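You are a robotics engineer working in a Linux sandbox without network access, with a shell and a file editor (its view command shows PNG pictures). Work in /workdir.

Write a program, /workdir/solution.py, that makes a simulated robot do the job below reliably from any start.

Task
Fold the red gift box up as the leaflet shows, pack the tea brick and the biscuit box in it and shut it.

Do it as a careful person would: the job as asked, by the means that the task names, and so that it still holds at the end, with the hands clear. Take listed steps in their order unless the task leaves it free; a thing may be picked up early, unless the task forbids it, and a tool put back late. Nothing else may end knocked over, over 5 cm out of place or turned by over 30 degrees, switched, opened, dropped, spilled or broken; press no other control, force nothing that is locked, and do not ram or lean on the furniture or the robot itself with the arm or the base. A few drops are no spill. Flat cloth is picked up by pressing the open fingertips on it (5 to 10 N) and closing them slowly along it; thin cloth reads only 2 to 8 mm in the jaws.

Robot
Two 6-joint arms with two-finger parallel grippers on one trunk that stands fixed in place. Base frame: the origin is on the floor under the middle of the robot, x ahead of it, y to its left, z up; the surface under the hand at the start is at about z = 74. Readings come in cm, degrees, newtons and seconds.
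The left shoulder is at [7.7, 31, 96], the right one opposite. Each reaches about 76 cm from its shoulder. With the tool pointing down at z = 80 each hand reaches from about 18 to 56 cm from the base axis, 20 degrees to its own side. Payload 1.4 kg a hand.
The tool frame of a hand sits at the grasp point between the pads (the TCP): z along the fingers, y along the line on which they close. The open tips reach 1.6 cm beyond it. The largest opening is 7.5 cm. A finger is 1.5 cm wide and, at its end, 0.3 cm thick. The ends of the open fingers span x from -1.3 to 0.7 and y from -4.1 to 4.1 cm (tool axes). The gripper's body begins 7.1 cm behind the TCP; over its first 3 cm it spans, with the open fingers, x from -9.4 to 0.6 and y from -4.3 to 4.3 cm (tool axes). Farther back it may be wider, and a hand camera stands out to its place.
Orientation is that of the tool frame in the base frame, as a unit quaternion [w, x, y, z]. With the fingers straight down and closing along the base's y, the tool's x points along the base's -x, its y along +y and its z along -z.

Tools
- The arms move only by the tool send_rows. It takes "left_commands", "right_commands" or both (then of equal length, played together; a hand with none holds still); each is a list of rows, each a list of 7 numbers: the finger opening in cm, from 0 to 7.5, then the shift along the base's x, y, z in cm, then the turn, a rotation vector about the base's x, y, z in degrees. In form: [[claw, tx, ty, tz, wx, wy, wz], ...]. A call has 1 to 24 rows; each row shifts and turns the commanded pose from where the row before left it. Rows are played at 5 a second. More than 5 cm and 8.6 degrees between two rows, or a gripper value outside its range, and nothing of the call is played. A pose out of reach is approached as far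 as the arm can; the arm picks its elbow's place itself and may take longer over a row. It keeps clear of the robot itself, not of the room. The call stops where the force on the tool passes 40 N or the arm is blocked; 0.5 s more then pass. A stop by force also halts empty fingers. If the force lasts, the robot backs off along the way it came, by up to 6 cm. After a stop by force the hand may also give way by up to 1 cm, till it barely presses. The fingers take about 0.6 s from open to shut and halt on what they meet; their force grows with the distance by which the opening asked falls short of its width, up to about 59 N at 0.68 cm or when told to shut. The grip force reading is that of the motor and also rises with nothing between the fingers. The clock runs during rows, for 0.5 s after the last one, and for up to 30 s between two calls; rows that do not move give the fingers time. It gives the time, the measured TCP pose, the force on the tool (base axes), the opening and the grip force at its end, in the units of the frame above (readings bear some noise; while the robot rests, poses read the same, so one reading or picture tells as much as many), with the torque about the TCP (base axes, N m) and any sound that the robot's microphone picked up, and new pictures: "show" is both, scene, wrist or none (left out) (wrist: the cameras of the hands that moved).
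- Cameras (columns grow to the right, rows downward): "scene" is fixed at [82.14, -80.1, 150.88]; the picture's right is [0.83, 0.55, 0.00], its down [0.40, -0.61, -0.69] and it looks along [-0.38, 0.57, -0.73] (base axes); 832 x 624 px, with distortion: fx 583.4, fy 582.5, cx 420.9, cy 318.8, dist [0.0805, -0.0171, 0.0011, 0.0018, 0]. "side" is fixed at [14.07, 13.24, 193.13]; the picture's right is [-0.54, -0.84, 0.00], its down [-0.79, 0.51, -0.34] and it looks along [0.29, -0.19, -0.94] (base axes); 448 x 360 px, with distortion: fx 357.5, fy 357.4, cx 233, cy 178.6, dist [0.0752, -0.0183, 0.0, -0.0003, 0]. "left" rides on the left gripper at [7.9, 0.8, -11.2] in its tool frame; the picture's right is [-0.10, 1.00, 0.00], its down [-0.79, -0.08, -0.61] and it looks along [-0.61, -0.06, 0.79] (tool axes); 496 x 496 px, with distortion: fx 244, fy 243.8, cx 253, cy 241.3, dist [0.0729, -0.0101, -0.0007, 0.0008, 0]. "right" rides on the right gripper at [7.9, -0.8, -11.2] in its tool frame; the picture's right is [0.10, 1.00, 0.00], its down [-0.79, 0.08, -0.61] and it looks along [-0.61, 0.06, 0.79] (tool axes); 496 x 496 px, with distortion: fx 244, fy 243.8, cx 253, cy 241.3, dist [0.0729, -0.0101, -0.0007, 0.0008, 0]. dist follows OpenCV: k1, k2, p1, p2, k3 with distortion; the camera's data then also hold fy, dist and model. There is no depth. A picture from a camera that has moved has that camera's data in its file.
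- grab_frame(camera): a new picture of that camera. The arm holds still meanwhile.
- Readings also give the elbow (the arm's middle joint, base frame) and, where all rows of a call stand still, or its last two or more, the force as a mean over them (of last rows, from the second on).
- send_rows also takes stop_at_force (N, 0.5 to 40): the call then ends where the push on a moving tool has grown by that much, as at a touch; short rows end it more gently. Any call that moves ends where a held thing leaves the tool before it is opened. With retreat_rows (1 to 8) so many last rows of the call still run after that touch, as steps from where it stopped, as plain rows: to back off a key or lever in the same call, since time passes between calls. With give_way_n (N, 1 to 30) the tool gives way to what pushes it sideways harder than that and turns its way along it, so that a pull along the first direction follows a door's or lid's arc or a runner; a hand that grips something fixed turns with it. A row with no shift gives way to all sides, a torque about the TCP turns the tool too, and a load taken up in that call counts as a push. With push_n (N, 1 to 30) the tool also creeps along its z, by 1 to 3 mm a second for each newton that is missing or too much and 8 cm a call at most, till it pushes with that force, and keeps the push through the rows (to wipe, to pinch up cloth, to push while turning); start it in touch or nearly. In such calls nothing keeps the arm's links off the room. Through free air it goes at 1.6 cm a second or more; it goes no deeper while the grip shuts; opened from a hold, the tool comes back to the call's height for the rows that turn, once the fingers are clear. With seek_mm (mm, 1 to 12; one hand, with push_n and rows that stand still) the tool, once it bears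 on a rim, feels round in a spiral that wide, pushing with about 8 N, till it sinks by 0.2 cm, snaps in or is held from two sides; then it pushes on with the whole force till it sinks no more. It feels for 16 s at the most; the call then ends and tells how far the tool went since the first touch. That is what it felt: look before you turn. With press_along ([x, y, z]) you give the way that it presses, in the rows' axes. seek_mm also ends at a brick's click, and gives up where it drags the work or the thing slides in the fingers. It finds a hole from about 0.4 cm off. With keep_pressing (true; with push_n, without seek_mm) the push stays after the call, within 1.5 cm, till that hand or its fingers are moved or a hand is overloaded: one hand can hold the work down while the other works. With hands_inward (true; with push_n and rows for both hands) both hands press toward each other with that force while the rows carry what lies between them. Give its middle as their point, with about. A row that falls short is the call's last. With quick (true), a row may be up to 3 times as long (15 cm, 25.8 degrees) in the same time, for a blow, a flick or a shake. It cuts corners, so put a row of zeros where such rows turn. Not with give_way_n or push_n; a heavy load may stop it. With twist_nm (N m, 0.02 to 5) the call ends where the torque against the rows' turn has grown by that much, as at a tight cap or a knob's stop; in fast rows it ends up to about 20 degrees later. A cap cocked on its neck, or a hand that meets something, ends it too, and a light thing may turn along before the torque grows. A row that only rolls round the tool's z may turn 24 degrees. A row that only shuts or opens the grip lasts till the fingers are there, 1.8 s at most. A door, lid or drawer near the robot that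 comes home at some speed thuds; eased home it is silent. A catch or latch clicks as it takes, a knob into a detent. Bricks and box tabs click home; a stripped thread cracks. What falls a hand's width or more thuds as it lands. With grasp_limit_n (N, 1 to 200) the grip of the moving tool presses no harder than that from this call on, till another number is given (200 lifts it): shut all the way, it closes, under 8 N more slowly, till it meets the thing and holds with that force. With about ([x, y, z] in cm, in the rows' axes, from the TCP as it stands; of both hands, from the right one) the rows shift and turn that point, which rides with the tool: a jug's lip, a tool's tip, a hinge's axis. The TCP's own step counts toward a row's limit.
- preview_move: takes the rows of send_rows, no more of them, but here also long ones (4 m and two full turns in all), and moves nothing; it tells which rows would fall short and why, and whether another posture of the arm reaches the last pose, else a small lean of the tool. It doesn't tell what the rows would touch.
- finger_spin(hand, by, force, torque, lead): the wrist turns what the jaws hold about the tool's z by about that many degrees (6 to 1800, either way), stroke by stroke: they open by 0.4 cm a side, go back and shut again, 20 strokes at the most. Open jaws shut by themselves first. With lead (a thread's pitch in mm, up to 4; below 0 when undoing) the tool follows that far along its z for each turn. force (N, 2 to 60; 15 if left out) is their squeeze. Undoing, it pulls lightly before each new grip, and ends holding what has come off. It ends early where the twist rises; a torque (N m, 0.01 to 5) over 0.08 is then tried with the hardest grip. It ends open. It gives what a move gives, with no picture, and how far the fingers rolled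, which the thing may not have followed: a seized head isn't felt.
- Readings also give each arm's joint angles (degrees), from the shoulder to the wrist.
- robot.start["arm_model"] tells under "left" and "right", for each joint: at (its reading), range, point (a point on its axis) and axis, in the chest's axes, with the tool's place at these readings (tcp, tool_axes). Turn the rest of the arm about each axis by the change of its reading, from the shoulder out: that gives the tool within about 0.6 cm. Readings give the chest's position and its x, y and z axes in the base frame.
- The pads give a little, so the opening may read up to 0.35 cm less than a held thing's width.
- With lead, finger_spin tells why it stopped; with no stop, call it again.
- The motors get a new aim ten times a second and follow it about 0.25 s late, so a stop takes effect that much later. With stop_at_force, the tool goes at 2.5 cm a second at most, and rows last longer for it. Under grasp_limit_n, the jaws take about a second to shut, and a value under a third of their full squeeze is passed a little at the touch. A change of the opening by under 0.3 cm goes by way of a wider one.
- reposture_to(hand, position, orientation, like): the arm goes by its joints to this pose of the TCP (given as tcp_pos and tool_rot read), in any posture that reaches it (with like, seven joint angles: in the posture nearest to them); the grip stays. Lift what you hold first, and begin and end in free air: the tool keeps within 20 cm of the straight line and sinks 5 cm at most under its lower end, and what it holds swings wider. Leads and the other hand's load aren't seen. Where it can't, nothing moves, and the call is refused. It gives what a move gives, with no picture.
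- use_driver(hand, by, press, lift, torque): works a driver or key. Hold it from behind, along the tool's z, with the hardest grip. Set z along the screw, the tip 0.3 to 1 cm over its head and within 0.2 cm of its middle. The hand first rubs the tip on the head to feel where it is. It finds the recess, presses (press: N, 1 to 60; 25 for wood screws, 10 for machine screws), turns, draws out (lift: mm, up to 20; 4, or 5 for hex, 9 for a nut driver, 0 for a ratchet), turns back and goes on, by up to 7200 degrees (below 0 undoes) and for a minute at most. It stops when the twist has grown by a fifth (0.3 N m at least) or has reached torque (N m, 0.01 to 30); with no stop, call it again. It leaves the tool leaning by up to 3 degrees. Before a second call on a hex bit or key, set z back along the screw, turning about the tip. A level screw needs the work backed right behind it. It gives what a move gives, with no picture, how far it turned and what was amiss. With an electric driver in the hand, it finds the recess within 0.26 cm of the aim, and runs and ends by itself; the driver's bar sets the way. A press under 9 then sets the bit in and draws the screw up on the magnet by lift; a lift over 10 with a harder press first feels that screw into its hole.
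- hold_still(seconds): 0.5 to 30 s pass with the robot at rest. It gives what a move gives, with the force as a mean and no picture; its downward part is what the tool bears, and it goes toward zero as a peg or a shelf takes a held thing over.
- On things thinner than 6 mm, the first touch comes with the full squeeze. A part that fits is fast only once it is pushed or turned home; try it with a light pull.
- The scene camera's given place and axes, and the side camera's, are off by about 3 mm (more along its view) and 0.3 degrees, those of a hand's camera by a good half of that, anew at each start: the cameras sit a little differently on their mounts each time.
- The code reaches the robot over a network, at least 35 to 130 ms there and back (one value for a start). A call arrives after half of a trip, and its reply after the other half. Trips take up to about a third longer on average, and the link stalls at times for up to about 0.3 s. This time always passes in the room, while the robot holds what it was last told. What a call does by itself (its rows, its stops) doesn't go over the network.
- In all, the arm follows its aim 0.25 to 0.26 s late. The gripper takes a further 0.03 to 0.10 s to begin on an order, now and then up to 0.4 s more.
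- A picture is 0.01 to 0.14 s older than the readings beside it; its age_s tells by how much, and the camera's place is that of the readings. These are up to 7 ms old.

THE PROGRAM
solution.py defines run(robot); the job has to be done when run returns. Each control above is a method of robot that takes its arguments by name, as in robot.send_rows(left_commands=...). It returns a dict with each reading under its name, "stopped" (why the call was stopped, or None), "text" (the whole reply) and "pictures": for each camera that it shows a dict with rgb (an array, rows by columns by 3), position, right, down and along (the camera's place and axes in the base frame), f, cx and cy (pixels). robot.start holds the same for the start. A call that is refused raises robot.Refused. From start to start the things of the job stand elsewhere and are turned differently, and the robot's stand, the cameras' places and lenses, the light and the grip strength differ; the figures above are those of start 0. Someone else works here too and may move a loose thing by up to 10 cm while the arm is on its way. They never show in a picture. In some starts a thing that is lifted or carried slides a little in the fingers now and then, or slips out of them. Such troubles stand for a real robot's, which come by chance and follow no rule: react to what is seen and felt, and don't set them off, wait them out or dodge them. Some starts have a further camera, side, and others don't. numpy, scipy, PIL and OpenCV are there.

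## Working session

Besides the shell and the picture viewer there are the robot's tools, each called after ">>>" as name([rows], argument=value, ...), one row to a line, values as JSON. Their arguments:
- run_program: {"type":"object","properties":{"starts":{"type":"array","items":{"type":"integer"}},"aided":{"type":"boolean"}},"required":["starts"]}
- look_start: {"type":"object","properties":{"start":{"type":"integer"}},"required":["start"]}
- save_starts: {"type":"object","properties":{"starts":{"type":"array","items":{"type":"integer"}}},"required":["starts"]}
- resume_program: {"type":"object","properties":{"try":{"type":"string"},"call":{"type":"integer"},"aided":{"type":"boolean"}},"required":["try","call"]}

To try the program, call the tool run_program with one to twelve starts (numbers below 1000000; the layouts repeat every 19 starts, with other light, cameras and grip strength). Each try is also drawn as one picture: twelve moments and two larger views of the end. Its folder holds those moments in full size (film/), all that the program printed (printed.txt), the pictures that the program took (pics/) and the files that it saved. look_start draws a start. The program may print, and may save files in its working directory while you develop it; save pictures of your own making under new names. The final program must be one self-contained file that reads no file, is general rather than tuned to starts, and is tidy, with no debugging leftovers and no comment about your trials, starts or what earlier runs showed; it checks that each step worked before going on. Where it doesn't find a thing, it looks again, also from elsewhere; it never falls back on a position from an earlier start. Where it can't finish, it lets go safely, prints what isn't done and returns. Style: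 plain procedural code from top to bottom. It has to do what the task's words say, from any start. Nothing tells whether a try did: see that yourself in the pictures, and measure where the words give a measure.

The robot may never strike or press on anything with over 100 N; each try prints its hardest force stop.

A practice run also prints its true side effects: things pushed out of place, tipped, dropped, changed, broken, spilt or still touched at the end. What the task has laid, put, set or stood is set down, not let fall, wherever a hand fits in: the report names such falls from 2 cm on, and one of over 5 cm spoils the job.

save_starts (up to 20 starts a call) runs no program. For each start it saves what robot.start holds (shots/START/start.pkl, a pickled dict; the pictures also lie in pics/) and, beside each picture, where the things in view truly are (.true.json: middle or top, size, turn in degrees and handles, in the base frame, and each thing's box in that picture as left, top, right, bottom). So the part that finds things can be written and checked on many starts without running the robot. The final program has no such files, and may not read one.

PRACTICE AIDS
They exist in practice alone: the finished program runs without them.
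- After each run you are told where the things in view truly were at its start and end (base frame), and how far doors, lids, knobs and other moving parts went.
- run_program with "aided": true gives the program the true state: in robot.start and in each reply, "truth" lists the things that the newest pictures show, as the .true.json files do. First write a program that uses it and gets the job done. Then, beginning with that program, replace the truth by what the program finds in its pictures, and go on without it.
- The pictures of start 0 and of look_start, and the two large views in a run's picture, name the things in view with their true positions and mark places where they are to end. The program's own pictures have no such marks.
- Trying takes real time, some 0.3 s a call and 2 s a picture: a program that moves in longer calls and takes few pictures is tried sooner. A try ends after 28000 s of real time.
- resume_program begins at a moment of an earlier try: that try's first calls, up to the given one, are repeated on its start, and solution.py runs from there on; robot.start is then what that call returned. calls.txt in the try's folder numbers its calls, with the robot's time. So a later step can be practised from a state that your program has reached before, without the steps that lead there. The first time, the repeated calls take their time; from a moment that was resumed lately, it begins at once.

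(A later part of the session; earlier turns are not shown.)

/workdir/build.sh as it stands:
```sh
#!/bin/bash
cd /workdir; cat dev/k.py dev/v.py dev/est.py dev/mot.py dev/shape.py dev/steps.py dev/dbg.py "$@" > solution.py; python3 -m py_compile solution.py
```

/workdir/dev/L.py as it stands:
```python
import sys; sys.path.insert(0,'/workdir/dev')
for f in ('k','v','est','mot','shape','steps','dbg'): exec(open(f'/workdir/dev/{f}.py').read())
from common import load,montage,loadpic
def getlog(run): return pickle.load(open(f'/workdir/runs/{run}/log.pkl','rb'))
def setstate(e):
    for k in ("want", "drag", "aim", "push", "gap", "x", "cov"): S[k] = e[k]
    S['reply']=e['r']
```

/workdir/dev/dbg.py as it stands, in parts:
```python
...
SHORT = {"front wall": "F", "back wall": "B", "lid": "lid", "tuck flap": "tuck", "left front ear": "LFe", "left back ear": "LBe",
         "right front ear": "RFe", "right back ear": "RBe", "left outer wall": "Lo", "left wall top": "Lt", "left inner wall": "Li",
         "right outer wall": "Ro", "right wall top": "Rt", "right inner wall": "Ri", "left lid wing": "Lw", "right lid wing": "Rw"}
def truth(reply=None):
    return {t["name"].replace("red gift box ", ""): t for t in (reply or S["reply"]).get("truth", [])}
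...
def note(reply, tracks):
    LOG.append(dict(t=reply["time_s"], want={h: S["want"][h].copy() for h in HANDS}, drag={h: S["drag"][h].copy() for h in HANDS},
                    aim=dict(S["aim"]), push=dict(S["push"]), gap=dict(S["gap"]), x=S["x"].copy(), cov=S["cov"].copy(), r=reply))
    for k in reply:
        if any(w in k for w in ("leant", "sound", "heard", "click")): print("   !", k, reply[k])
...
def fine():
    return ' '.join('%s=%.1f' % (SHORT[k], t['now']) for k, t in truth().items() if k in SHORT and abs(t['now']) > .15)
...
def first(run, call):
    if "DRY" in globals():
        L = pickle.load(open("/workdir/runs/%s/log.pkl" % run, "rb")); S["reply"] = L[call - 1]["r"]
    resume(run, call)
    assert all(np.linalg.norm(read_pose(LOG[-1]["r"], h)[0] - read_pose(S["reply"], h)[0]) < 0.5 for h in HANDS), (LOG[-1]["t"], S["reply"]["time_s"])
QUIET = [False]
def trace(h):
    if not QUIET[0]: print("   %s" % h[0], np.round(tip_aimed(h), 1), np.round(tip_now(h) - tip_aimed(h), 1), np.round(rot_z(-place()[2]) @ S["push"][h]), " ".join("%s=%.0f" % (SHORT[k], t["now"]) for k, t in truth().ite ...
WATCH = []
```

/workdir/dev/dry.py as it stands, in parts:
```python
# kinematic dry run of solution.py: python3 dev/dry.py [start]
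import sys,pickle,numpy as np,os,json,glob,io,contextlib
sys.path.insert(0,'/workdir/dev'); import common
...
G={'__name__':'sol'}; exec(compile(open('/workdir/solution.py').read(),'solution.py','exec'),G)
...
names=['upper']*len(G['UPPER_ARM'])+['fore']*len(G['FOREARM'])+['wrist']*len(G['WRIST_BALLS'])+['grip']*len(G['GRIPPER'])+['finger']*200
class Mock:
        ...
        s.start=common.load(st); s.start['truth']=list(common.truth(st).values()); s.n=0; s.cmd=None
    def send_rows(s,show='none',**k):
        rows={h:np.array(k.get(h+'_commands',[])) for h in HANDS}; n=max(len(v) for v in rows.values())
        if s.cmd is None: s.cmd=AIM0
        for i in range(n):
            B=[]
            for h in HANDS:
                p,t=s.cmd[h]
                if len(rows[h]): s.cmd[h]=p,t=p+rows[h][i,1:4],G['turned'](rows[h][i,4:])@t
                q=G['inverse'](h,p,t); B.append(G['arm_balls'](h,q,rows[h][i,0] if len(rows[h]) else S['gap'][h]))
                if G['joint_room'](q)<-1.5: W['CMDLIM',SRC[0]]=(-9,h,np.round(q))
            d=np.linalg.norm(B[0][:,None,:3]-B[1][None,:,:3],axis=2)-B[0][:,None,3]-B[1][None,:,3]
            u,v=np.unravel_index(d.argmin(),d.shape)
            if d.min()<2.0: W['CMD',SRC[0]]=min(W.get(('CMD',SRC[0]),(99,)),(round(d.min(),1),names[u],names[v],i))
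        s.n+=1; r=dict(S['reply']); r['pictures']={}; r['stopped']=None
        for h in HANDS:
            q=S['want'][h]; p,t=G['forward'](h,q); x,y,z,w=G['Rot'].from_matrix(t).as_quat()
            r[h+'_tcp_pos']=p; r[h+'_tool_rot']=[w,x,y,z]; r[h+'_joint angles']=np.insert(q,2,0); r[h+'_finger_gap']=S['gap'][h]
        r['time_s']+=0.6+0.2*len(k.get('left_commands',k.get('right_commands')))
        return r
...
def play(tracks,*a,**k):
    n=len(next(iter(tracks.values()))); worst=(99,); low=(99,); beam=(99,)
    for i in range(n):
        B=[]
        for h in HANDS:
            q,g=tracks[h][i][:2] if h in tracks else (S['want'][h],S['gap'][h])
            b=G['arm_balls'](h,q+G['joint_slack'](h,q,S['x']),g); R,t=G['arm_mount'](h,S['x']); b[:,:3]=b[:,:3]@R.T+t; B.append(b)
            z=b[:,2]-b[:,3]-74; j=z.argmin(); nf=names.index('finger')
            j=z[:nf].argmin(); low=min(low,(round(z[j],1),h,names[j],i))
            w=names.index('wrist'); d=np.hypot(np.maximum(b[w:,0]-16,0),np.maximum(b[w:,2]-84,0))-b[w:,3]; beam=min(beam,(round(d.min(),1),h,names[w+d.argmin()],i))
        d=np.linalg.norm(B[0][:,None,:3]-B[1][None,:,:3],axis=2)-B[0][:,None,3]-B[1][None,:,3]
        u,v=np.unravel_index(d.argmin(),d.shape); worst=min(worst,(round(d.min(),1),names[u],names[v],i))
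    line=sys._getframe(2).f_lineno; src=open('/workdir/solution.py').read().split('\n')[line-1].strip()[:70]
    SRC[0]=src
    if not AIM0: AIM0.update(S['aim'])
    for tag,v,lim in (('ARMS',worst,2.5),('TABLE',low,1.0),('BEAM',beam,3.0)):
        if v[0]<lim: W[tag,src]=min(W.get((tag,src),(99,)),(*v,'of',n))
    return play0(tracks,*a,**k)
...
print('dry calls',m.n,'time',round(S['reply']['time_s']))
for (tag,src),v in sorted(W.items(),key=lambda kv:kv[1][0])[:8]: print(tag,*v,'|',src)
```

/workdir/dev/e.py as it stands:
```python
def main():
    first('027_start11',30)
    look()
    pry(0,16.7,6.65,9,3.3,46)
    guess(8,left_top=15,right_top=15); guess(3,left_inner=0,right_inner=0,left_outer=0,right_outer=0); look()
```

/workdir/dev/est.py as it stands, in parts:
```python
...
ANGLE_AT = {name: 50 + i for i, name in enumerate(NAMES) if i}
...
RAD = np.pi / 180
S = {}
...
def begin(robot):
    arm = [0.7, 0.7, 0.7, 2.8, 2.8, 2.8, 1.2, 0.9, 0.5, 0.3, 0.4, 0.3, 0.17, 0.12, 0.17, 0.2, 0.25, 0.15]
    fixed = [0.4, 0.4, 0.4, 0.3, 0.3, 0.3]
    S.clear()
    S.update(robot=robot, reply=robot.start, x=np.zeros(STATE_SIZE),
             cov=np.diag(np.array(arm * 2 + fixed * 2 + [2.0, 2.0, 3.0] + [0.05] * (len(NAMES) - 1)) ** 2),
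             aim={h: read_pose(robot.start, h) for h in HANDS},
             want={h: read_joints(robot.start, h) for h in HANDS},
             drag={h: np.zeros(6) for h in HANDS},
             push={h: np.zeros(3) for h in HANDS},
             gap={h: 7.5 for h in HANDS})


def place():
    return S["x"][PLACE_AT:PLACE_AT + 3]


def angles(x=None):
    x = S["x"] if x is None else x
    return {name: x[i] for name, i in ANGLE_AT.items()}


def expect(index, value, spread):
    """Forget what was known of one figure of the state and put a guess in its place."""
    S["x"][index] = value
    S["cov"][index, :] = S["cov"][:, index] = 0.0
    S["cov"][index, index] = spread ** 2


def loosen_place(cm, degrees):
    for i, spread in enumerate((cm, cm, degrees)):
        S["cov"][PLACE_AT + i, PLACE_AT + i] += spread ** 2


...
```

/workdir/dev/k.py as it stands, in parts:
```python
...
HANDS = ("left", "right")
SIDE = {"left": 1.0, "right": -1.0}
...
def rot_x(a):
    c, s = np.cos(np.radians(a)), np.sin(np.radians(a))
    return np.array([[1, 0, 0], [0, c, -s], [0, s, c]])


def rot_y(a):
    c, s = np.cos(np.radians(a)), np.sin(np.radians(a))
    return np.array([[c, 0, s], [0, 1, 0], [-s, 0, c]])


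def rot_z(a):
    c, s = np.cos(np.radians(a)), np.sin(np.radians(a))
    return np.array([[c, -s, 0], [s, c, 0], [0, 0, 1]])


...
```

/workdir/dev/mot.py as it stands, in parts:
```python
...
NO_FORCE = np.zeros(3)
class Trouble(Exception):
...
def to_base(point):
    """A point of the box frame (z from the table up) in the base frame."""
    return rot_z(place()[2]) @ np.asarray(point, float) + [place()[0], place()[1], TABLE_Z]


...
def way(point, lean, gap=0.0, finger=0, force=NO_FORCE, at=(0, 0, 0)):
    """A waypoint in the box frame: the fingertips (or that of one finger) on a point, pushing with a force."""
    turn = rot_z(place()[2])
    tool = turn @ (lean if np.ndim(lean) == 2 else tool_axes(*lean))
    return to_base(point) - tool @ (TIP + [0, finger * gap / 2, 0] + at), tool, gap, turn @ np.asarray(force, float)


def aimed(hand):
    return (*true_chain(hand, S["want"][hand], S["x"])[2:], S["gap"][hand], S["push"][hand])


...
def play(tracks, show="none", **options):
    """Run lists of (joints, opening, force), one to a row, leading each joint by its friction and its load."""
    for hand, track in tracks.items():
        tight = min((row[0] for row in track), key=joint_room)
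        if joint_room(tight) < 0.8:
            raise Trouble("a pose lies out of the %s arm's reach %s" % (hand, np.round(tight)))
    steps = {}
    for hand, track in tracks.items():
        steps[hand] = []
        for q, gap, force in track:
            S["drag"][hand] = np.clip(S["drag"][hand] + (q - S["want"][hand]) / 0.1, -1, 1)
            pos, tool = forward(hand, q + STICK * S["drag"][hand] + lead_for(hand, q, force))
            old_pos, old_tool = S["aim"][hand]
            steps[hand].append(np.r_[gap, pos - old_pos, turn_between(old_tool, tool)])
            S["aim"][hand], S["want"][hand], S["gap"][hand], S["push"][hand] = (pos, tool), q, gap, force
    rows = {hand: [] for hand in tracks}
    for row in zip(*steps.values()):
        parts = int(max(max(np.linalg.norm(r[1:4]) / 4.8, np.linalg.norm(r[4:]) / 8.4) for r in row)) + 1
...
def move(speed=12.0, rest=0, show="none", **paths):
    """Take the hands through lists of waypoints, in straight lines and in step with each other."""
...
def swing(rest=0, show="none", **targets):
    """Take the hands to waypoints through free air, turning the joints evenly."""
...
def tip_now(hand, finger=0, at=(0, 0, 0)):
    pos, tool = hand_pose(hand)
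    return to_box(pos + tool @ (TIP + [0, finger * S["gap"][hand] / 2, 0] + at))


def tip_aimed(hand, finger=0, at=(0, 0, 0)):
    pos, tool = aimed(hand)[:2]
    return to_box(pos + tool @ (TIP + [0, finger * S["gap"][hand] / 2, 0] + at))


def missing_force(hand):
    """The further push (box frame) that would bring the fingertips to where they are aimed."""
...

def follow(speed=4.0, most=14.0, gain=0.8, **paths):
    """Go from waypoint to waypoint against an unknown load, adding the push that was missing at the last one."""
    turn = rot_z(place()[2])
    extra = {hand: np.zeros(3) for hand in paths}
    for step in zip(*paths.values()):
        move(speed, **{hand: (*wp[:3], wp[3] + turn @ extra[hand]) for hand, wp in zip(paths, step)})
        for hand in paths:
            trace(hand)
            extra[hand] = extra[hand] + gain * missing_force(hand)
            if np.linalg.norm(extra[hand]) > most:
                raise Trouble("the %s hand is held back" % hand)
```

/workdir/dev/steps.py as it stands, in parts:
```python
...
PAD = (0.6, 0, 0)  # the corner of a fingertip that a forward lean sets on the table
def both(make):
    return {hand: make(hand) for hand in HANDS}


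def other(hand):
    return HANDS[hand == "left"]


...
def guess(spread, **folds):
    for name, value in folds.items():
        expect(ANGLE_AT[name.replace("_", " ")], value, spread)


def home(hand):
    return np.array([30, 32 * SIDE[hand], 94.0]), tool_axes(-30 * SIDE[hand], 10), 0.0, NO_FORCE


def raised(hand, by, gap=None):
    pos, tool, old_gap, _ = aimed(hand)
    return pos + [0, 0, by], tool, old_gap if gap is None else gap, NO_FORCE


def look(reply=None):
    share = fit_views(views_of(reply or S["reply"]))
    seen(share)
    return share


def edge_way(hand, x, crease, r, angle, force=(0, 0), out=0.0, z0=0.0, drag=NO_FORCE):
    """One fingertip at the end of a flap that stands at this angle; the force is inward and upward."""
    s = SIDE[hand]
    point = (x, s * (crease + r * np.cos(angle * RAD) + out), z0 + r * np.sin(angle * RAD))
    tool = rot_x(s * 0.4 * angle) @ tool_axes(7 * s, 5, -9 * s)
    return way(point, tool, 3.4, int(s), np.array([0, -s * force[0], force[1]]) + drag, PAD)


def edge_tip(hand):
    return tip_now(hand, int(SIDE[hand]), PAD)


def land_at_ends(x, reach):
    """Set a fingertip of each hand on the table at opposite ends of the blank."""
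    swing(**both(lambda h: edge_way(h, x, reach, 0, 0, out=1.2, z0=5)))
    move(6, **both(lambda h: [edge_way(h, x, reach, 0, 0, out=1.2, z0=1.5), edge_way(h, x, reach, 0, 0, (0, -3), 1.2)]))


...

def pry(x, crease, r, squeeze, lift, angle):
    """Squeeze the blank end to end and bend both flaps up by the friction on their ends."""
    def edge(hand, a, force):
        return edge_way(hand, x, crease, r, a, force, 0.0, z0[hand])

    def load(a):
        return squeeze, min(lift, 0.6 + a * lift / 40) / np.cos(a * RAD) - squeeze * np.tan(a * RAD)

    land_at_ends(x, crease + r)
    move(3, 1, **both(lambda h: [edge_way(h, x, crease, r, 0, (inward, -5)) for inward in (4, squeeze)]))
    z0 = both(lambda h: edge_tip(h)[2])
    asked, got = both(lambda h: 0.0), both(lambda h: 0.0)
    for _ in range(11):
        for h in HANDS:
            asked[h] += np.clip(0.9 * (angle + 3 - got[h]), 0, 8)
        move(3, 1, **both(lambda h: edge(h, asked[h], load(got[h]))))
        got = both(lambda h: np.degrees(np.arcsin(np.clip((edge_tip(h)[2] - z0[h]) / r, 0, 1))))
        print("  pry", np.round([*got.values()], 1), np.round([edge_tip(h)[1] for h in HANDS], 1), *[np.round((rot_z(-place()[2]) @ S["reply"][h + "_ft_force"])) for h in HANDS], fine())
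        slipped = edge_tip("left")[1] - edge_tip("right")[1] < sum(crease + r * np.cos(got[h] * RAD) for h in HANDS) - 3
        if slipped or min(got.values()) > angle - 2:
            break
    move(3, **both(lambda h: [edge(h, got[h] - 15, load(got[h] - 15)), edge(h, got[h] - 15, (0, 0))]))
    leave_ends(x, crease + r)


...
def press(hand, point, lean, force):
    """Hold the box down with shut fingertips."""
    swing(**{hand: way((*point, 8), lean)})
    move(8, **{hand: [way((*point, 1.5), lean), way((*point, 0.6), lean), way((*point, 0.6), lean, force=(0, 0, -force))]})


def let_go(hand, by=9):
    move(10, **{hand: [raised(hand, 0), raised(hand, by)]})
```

```bash
cd /workdir; python3 - <<'E'
exec(open('/workdir/dev/L.py').read())
L=getlog('035_start11')
for i in range(29,len(L)):
    setstate(L[i]); print(i+1,[(np.round(tip_now(h,int(SIDE[h]),PAD),1),np.round(tip_aimed(h,int(SIDE[h]),PAD),1),np.round(L[i]['r'][h+'_ft_force']),np.round(S['want'][h])) for h in HANDS])
print(L[-1]['r']['text'][:900])
E
```

```text
30 [(array([ 8.3, 17.4,  8.3]), array([-0.4, 24.6,  0.2]), array([-0.,  0., -1.]), array([-11.,  31., 120.,  24.,  81.,  -2.])), (array([  8. , -17.4,   8. ]), array([ -0.6, -24.8,  -0. ]), array([-1.,  0., -2.]), array([ 23.,  34., 116.,  21.,  85.,  31.]))]
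31 [(array([-0.1, 24.5,  5. ]), array([-0. , 24.5,  5. ]), array([ 2., -0., -1.]), array([-11.,  24., 117.,  34.,  81.,  -2.])), (array([ -0.2, -24.6,   5. ]), array([ -0. , -24.6,   5. ]), array([ 3.,  2., -1.]), array([ 23.,  27., 112.,  30.,  85.,  31.]))]
32 [(array([-0.4, 24.4,  0.2]), array([-0. , 24.5,  0. ]), array([-0.,  0.,  2.]), array([-11.,  31., 120.,  23.,  81.,  -2.])), (array([ -0.7, -24.8,  -0. ]), array([  0. , -24.6,   0. ]), array([-1., -0.,  0.]), array([ 23.,  34., 115.,  20.,  85.,  31.]))]
time_s: 74.5
left_tcp_pos: [36.06, 33.23, 75.9]
left_tool_rot: [0.048, -0.069, 0.994, -0.073]
left_ft_force: [-0.4, 0.1, 2.1]
left_torque: [0.09, 0.02, 0.0]
left_finger_gap: 3.38
left_grip_force: 0.2
left_joint angles: [-10.7, 30.9, 0.0, 120.3, 24.2, 81.2, -2.4]
left_elbow: [21.24, 32.97, 118.78]
right_tcp_pos: [36.35, -12.86, 76.06]
right_tool_rot: [0.057, 0.063, 0.993, 0.077]
right_ft_force: [-1.4, -0.1, 0.4]
right_torque: [-0.01, 0.0, 0.02]
right_finger_gap: 3.43
right_grip_force: 0.0
right_joint angles: [23.4, 33.5, 0.0, 115.5, 21.2, 85.0, 31.0]
right_elbow: [21.2, -23.56, 117.88]
left joints allow a turn about the tool's z of: [120.0, -120.0]
right joints allow a turn about the tool's z of: [90.0, -160.0]
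chest position: [0.01, 0.02, 95.99]
chest axes: [[1.0, 0.0, 0.0], [0.0, 1.0, 0.0], [0.0, 0.0, 1.0]]
stops so far: 1, the hardest at 40 N
stopped in row 5 (left hand): the force on 
```

View /workdir/runs/035_start11/film/11_74s.png

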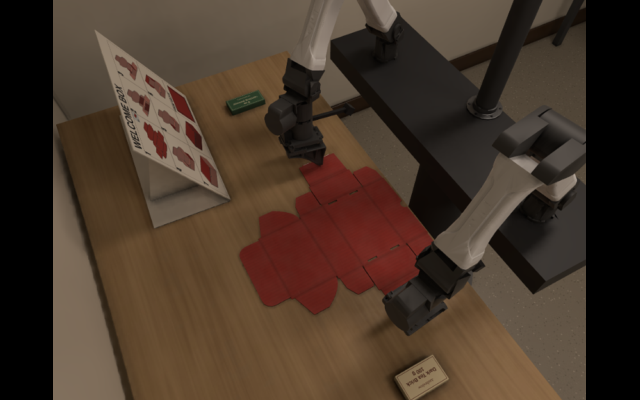

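```bash
cd /workdir; python3 - <<'E'
s=open('dev/steps.py').read()
s=s.replace("""    move(6, **both(lambda h: [edge_way(h, x, reach, 0, 0, out=1.2, z0=1.5), edge_way(h, x, reach, 0, 0, (0, -3), 1.2)]))""","""    move(8, **both(lambda h: edge_way(h, x, reach, 0, 0, out=1.2, z0=1.0)))
    move(1.5, **both(lambda h: edge_way(h, x, reach, 0, 0, (0, -3), 1.2)))""")
s=s.replace("""    move(8, **{hand: [way((*point, 1.5), lean), way((*point, 0.6), lean), way((*point, 0.6), lean, force=(0, 0, -force))]})""","""    move(8, **{hand: way((*point, 1.3), lean)})
    move(1.5, **{hand: way((*point, 0.5), lean, force=(0, 0, -3))})
    move(8, **{hand: way((*point, 0.5), lean, force=(0, 0, -force))})""")
open('dev/steps.py','w').write(s)
E
sed -i 's/^    look()$/    loosen_place(.7,2.5); look()/' dev/e.py; ./build.sh dev/e.py; python3 dev/dry.py 11
```

```text
dry calls 13 time 88
```

>>> resume_program(try="027_start11", call=30, aided=true)

```text
start 11: the program ran to its end; ended at 88 s after 13 calls; force stops 0; side effects: none; picture: runs/036_start11/film.png
truly, at the start (base frame, cm): red gift box middle [37.1, 5.5, 74.1], turned -77.0 degrees; tea brick middle [39.8, 43.6, 75.0], turned 19.0 degrees; red gift box inside top [37.5, 5.6, 74.3], turned -77.0 degrees; biscuit box middle [48.0, -23.2, 74.9], turned -136.0 degrees; red gift box left inner wall middle [32.4, 25.1, 74.1], turned to 0.0 degrees (shut 90.0, open 0.0); red gift box left wall top middle [33.2, 21.7, 74.1], turned to 0.0 degrees (shut 90.0, open 0.0); red gift box right inner wall middle [41.7, -14.2, 74.1], turned to 0.0 degrees (shut 90.0, open 0.0); red gift box left outer wall middle [34.1, 18.2, 74.1], turned to -0.0 degrees (shut 90.0, open 0.0); red gift box left front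 ear middle [25.5, 15.2, 74.1], turned to -0.0 degrees (shut 90.0, open 0.0); red gift box right wall top middle [40.9, -10.8, 74.1], turned to 0.0 degrees (shut 90.0, open 0.0); red gift box right front ear middle [31.1, -8.4, 74.1], turned to -0.0 degrees (shut 90.0, open 0.0); red gift box left back ear middle [43.1, 19.4, 74.1], turned to 0.0 degrees (shut 90.0, open 0.0)
truly, at the end (base frame, cm): red gift box middle [36.7, 9.5, 74.2], turned -89.0 degrees; tea brick middle [44.9, 45.8, 75.0], turned 0.0 degrees; red gift box inside top [37.1, 9.5, 74.3], turned -89.0 degrees; biscuit box middle [45.0, -42.6, 74.9], turned -180.0 degrees; red gift box right inner wall middle [37.0, -10.6, 75.0], turned to 11.3 degrees (shut 90.0, open 0.0); red gift box left inner wall middle [36.5, 29.5, 75.2], turned to 11.7 degrees (shut 90.0, open 0.0); red gift box right wall top middle [36.9, -7.2, 74.2], turned to 3.2 degrees (shut 90.0, open 0.0); red gift box left wall top middle [36.5, 26.2, 74.2], turned to 4.3 degrees (shut 90.0, open 0.0); red gift box right outer wall middle [36.9, -3.6, 74.2], turned to 0.0 degrees (shut 90.0, open 0.0); red gift box left outer wall middle [36.6, 22.6, 74.2], turned to 0.4 degrees (shut 90.0, open 0.0); red gift box right back ear middle [45.9, -2.5, 74.2], turned to 0.1 degrees (shut 90.0, open 0.0); red gift box right front ear middle [27.9, -2.8, 74.2], turned to 0.0 degrees (shut 90.0, open 0.0); red gift box left front ear middle [27.6, 21.5, 74.2], turned to 0.0 degrees (shut 90.0, open 0.0); red gift box left back ear middle [45.6, 21.7, 74.2], turned to 0.2 degrees (shut 90.0, open 0.0); red gift box right lid wing middle [55.1, -1.4, 74.2], turned to 0.0 degrees (shut 90.0, open 0.0); red gift box left lid wing middle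 [54.8, 20.8, 74.2], turned to 0.1 degrees (shut 90.0, open 0.0)
truly, parts that move: red gift box left inner wall turns from 90 (shut) to 0 (open) degrees: 0 at the start, 0 to 32.4 on the way, 11.7 at the end; red gift box left wall top turns from 90 (shut) to 0 (open) degrees: 0 at the start, 0 to 17.8 on the way, 4.3 at the end; red gift box right inner wall turns from 90 (shut) to 0 (open) degrees: 0 at the start, 0 to 31.8 on the way, 11.3 at the end; red gift box left outer wall turns from 90 (shut) to 0 (open) degrees: -0 at the start, -0 to 2.9 on the way, 0.4 at the end; red gift box left front ear turns from 90 (shut) to 0 (open) degrees: -0 at the start, -0 to -0 on the way, 0 at the end; red gift box right wall top turns from 90 (shut) to 0 (open) degrees: 0 at the start, 0 to 16.8 on the way, 3.2 at the end; red gift box right front ear turns from 90 (shut) to 0 (open) degrees: -0 at the start, -0 to -0 on the way, 0 at the end; red gift box left back ear turns from 90 (shut) to 0 (open) degrees: 0 at the start, 0 to 0.2 on the way, 0.2 at the end
#30 look 0.74 [36.1  9.7  1.1] ([36.2, 9.7], 1.0, 0) 
  pry [7.4 9.4] [ 22.9 -23. ] [ 1.  7. -1.] [ 1. -8. -2.] Li=0.5 Ri=1.2 Lt=0.8 Rt=1.5 Lo=2.8 Ro=2.7
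  pry [15.9 18.4] [ 22.8 -22.8] [-1.  8.  0.] [ 1. -7. -1.] Li=4.8 Ri=6.3 Lt=5.1 Rt=6.5 Lo=2.9 Ro=2.1
  pry [25.6 26.9] [ 22.5 -22.4] [-3.  8.  1.] [-3. -8.  2.] Li=10.9 Ri=12.1 Lt=11.0 Rt=12.3 Ro=1.1 Lo=1.7 LBe=0.2
  pry [33.4 34.6] [ 22.  -21.9] [-1.  7. -0.] [ -2. -10.   2.] Li=16.3 Ri=18.4 Lt=16.8 Rt=16.2 LBe=0.2
  pry [41.9 43.4] [ 21.4 -21.3] [-0.  8.  2.] [-2. -8.  3.] Li=24.3 Ri=27.4 Lt=17.8 Rt=16.8 LBe=0.2
  pry [48.8 47.2] [ 20.8 -20.9] [-1.  7.  3.] [-1. -8.  5.] Ri=31.8 Li=32.4 Rt=16.8 Lt=17.8 LBe=0.2
#43 look 0.80 [36.6  9.4  0.6] ([36.7, 9.5], 1.0, 0) Lt 17/4 Li 0/12 Rt 13/3 Ri -0/11
```

```bash
cd /workdir
python3 - <<'E'
s=open('dev/mot.py').read()
s=s[:s.index("def follow(")]+'''def nudge(hand, waypoint, speed=8.0, gain=0.7, most=12.0):
    """Go to a waypoint against an unknown load, with the push that was missing at the ones before."""
    extra = S["extra"][hand]
    move(speed, **{hand: (*waypoint[:3], waypoint[3] + extra)})
    trace(hand)
    S["extra"][hand] = extra + gain * rot_z(place()[2]) @ missing_force(hand)
    if np.linalg.norm(S["extra"][hand]) > most:
        raise Trouble("the %s hand is held back" % hand)


def wait(seconds):
    S["reply"] = S["robot"].hold_still(seconds=seconds)
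    note(S["reply"], {})
'''
s=s.replace("""    steps = {}
    for hand, track in tracks.items():
        steps[hand] = []
""","""    steps = {}
    for hand, track in tracks.items():
        steps[hand], S["extra"][hand] = [], NO_FORCE
""")
open('dev/mot.py','w').write(s)
s=open('dev/est.py').read()
s=s.replace("""             push={h: np.zeros(3) for h in HANDS},
""","""             push={h: np.zeros(3) for h in HANDS},
             extra={h: np.zeros(3) for h in HANDS},
""")
open('dev/est.py','w').write(s)
s=open('dev/steps.py').read()
s=s.replace("def pry(x, crease, r, squeeze, lift, angle):","def pry(x, crease, r, lift, knee, angle, squeeze=9.0):").replace("0.6 + a * lift / 40","0.6 + a * lift / knee")
s=s.replace("""        print("  pry", np.round([*got.values()], 1), np.round([edge_tip(h)[1] for h in HANDS], 1), *[np.round((rot_z(-place()[2]) @ S["reply"][h + "_ft_force"])) for h in HANDS], fine())
""","""        dev("pry", *got.values())
""")
s=s.replace("""        expect(ANGLE_AT[name.replace("_", " ")], value, spread)
""","""        expect(ANGLE_AT[name.replace("_", " ")], value, spread)


def stops(start, end, step):
    return np.linspace(start, end, int(abs(end - start) / step) + 2)[1:]


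def turned_about(waypoint, point, turn, gap=None, force=NO_FORCE):
    \"\"\"A waypoint carried round a point of the box frame.\"\"\"
    frame = rot_z(place()[2])
    r, c = frame @ turn @ frame.T, to_base(point)
    return c + r @ (waypoint[0] - c), r @ waypoint[1], waypoint[2] if gap is None else gap, frame @ np.asarray(force, float)
""")
s+='''def crease_back_ear(hand):
    """Fold a back ear flat onto the lying wall, so that it springs back to upright."""
    s, name = SIDE[hand], hand + " back ear"

    def behind(angle, force=0.0):
        along, normal = rot_x(s * angle) @ [0, s, 0], rot_x(s * angle) @ [0, 0, 1]
        lean = (10 * s, 0, -s * np.interp(angle, (90, 170), (35, 15)))
        return way([9, 9.5 * s, 0.15] + 4.2 * along - 0.45 * normal, lean, force=force * normal)

    press(other(hand), (9, -4 * s), (-90 * s, 20, 40 * s), 18)
    swing(**{hand: way((9, 18 * s, 5), (10 * s, 0, -35 * s))})
    move(8, **{hand: [way((9, y * s, 0.6), (10 * s, 0, -35 * s)) for y in (16.5, 14.2)]})
    guess(4, **{name: 172})
    move(10, **{hand: [behind(a, 2) for a in stops(15, 174, 15)]})
    wait(5)
    guess(6, **{name: 94})
    move(12, **{hand: [behind(a) for a in stops(174, 75, 20)]})
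    move(14, **{hand: raised(hand, 9)})


def grip_ear(hand, tilt, pitch):
    """Take a standing back ear between the pads; the wall stands at this tilt."""
    s, e = SIDE[hand], angles()[hand + " back ear"]

    def on_ear(height, gap):
        point = [5.9, 0, 0.15] + rot_y(-tilt) @ [2.6, s * (9.5 + 3.9 * np.cos(e * RAD)), height]
        return way(point, (0, pitch, 0), gap)

    swing(**{hand: on_ear(9, 4)})
    move(10, **{hand: on_ear(2.8, 4)})
    move(10, 3, **{hand: on_ear(2.8, 0)})
    return aimed(hand)


def loosen_front(hand):
    """Keep the front wall on the table and tip the floor up by a back ear, which starts the front crease."""
    s, holder = SIDE[hand], other(hand)
    press(holder, (-8.3, -1 * s), (-20 * s, 0, 30 * s), 15)
    grip = grip_ear(hand, 0, -8)

    def tipped(angle, force=0.0):
        return turned_about(grip, (-5.9, 0, 0.15), rot_y(-angle), force=rot_y(-angle - 15) @ [0, 0, force])

    move(8, 3, **{hand: [tipped(a, 2.5) for a in stops(0, 58, 10)]})
    dev("tipped")
    move(10, **{hand: [tipped(a, 0.5) for a in stops(58, 22, 10)]})
    guess(6, front=26)
    move(8, **{holder: [raised(holder, 0), way((-9, -3 * s, 7), (-20 * s, 0, 30 * s))]})
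    move(8, **{hand: [tipped(a) for a in stops(22, 0, 10)]})
    move(10, 2, **{hand: raised(hand, 0, 4)})
    move(12, 1, "both", **{hand: raised(hand, 9), holder: raised(holder, 5)})
    loosen_place(0.6, 2)


def crease_front_wall(hand, depth):
    """Fold the front wall down over the floor with the nearer of the open fingers."""
    s, start = SIDE[hand], angles()["front"]

    def behind(angle, force=0.0, r=None):
        along, normal = rot_y(angle) @ [-1, 0, 0], rot_y(angle) @ [0, 0, 1]
        r = np.interp(angle, (30, 90), (5.7, 5.0)) if r is None else r
        lean = (-90 * s, 20, s * np.interp(angle, (50, 110), (27, 10)))
        return way([-5.9, 4 * s, 0.15] + r * along - 0.4 * normal, lean, 7.5, -int(s), force * normal)

    press(other(hand), (2.6, -3.5 * s), (20 * s, 10, 30 * s), 20)
    swing(**{hand: raised_from(behind(start - 12, r=7.3), 7)})
    move(8, **{hand: behind(start - 12, r=7.3)})
    for angle in (start - 8, *stops(start - 8, depth, 16), depth):
        guess(5, front=max(angle, start))
        nudge(hand, behind(angle, np.interp(angle, (start - 8, 55), (0, 4))))
    wait(12)
    guess(6, front=0.57 * depth)
    move(10, **{hand: [behind(a, np.interp(a, (90, depth), (0, 3))) for a in stops(depth, 75, 20)]})
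    move(14, 1, "both", **{hand: raised(hand, 9)})


def raised_from(waypoint, by):
    return (waypoint[0] + [0, 0, by], *waypoint[1:])


def crease_front_ear(hand, depth):
    """Pinch a front ear from above and twist it round toward its standing wall."""
    s, name = SIDE[hand], hand + " front ear"

    def held(angle, gap, z=3.3, lead=0.0):
        point = [-5.9, 9.5 * s, z] + rot_z(-s * angle) @ [0, 4.0 * s, 0]
        return way(point, (s * (90 - angle - lead), 0, 0), gap)

    press(other(hand), (3, -5 * s), (20 * s, 10, 35 * s), 15)
    swing(**{hand: held(3, 4, 10, 17)})
    move(10, **{hand: held(3, 4, 3.3, 17)})
    move(8, 2, **{hand: held(20, 0)})
    guess(4, **{name: depth})
    move(8, **{hand: [held(a, 0) for a in stops(20, depth, 12)]})
    dev("twisted")
    wait(15)
    guess(6, **{name: 0.58 * depth})
    move(10, **{hand: [held(a, 0) for a in stops(depth, 0.58 * depth, 12)]})
    move(10, 1, **{hand: raised(hand, 0, 3)})
    move(14, 1, "both", **{hand: raised(hand, 9)})
'''
open('dev/steps.py','w').write(s)
s=open('dev/dbg.py').read()
s+='''def dev(tag, *v):
    if not QUIET[0] or tag != "pry": print("  ", tag, *np.round(v, 1), " ".join("%s=%.0f" % (SHORT[k], t["now"]) for k, t in truth().items() if k in SHORT and (not WATCH or SHORT[k] in WATCH) and abs(t["now"]) > 1), (truth().get("red gift box") or {}).get("tilt") or "")
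'''
open('dev/dbg.py','w').write(s)
s=open('dev/dry.py').read()
s=s.replace("    def send_rows(","    def hold_still(s,seconds):\n        r=dict(S['reply']); r['time_s']+=seconds; return r\n    def send_rows(")
s=s.replace("    line=sys._getframe(2)","""    card=(99,)
    fr=G['panel_frames'](G['place'](),G['angles']())
    for h,b in zip(HANDS,B):
        if h not in tracks: continue
        tcp,tool=G['true_chain'](h,tracks[h][-1][0],S['x'])[2:]; far=np.nonzero(((b[:,:3]-tcp)@tool[:,2]<-1.5))[0]
        for nm,(R,t) in fr.items():
            loc=(b[far,:3]-t)@R; poly=np.array(G['PANELS'][nm][3],np.float32)
            for j in np.nonzero(abs(loc[:,2])<b[far,3]+1.5)[0]:
                o=max(0,-cv2.pointPolygonTest(poly,(float(loc[j,0]),float(loc[j,1])),True)); d=np.hypot(o,loc[j,2])-b[far[j],3]-.15
                if names[far[j]]=='finger' and tracks[h][-1][1]<0.1 and 'ear' in nm: continue
                card=min(card,(round(d,1),h,names[far[j]],nm,round(G['angles']().get(nm,0))))
    line=sys._getframe(2)""")
s=s.replace("('BEAM',beam,3.0))","('BEAM',beam,3.0),('CARD',card,0.8))").replace("import sys,pickle,","import cv2,sys,pickle,").replace("[:8]: print","[:10]: print")
open('dev/dry.py','w').write(s)
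E
cat > dev/e.py <<'E'
def main():
    first('036_start11',43)
    QUIET[0]=True
    pry(8.3,9.5,5.47,2,20,34)
    guess(5,left_back_ear=15,right_back_ear=15); look()
    for h in HANDS:
        crease_back_ear(h); let_go(other(h))
    move(12,1,'both',**both(lambda h: raised(h,1))); loosen_place(.4,1); look()
    loosen_front('left'); look()
    QUIET[0]=False; WATCH[:]=['F','LFe','RFe']
    crease_front_wall('left',160); loosen_place(.3,1); look(); let_go('right')
    for h in HANDS:
        crease_front_ear(h,152); loosen_place(.3,1); guess(3,front=angles()['front']); look(); let_go(other(h))
E
./build.sh dev/e.py; python3 dev/dry.py 11
```

```text
TROUBLE a pose lies out of the right arm's reach [ 53.  45.  84.  35. 133. 131.]
dry calls 11 time 103
```

```bash
cd /workdir && ls dev && cat build.sh && wc -l dev/*.py
```

```text
L.py
a1.py
a2.py
a3.py
b3.png
common.py
dbg.py
dry.py
e.py
e1.py
e2.py
e3.py
e4.py
e5.py
e6.py
e_cal.py
est.py
k.py
kin0.py
l6.png
m.png
m0.py
mot.py
pnp.pkl
q.py
shape.py
steps.py
steps_old.py
t1.py
t2.py
t3.py
t4.py
v.py
#!/bin/bash
cd /workdir; cat dev/k.py dev/v.py dev/est.py dev/mot.py dev/shape.py dev/steps.py dev/dbg.py "$@" > solution.py; python3 -m py_compile solution.py
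    7 dev/L.py
   20 dev/a1.py
   42 dev/a2.py
   11 dev/a3.py
   39 dev/common.py
   78 dev/dbg.py
   72 dev/dry.py
   13 dev/e.py
   18 dev/e1.py
   19 dev/e2.py
   18 dev/e3.py
   33 dev/e4.py
   21 dev/e5.py
   19 dev/e6.py
   22 dev/e_cal.py
  193 dev/est.py
   93 dev/k.py
   24 dev/kin0.py
   29 dev/m0.py
  145 dev/mot.py
    4 dev/q.py
   33 dev/shape.py
  240 dev/steps.py
  165 dev/steps_old.py
   31 dev/t1.py
   26 dev/t2.py
   18 dev/t3.py
   12 dev/t4.py
  170 dev/v.py
 1615 total
```

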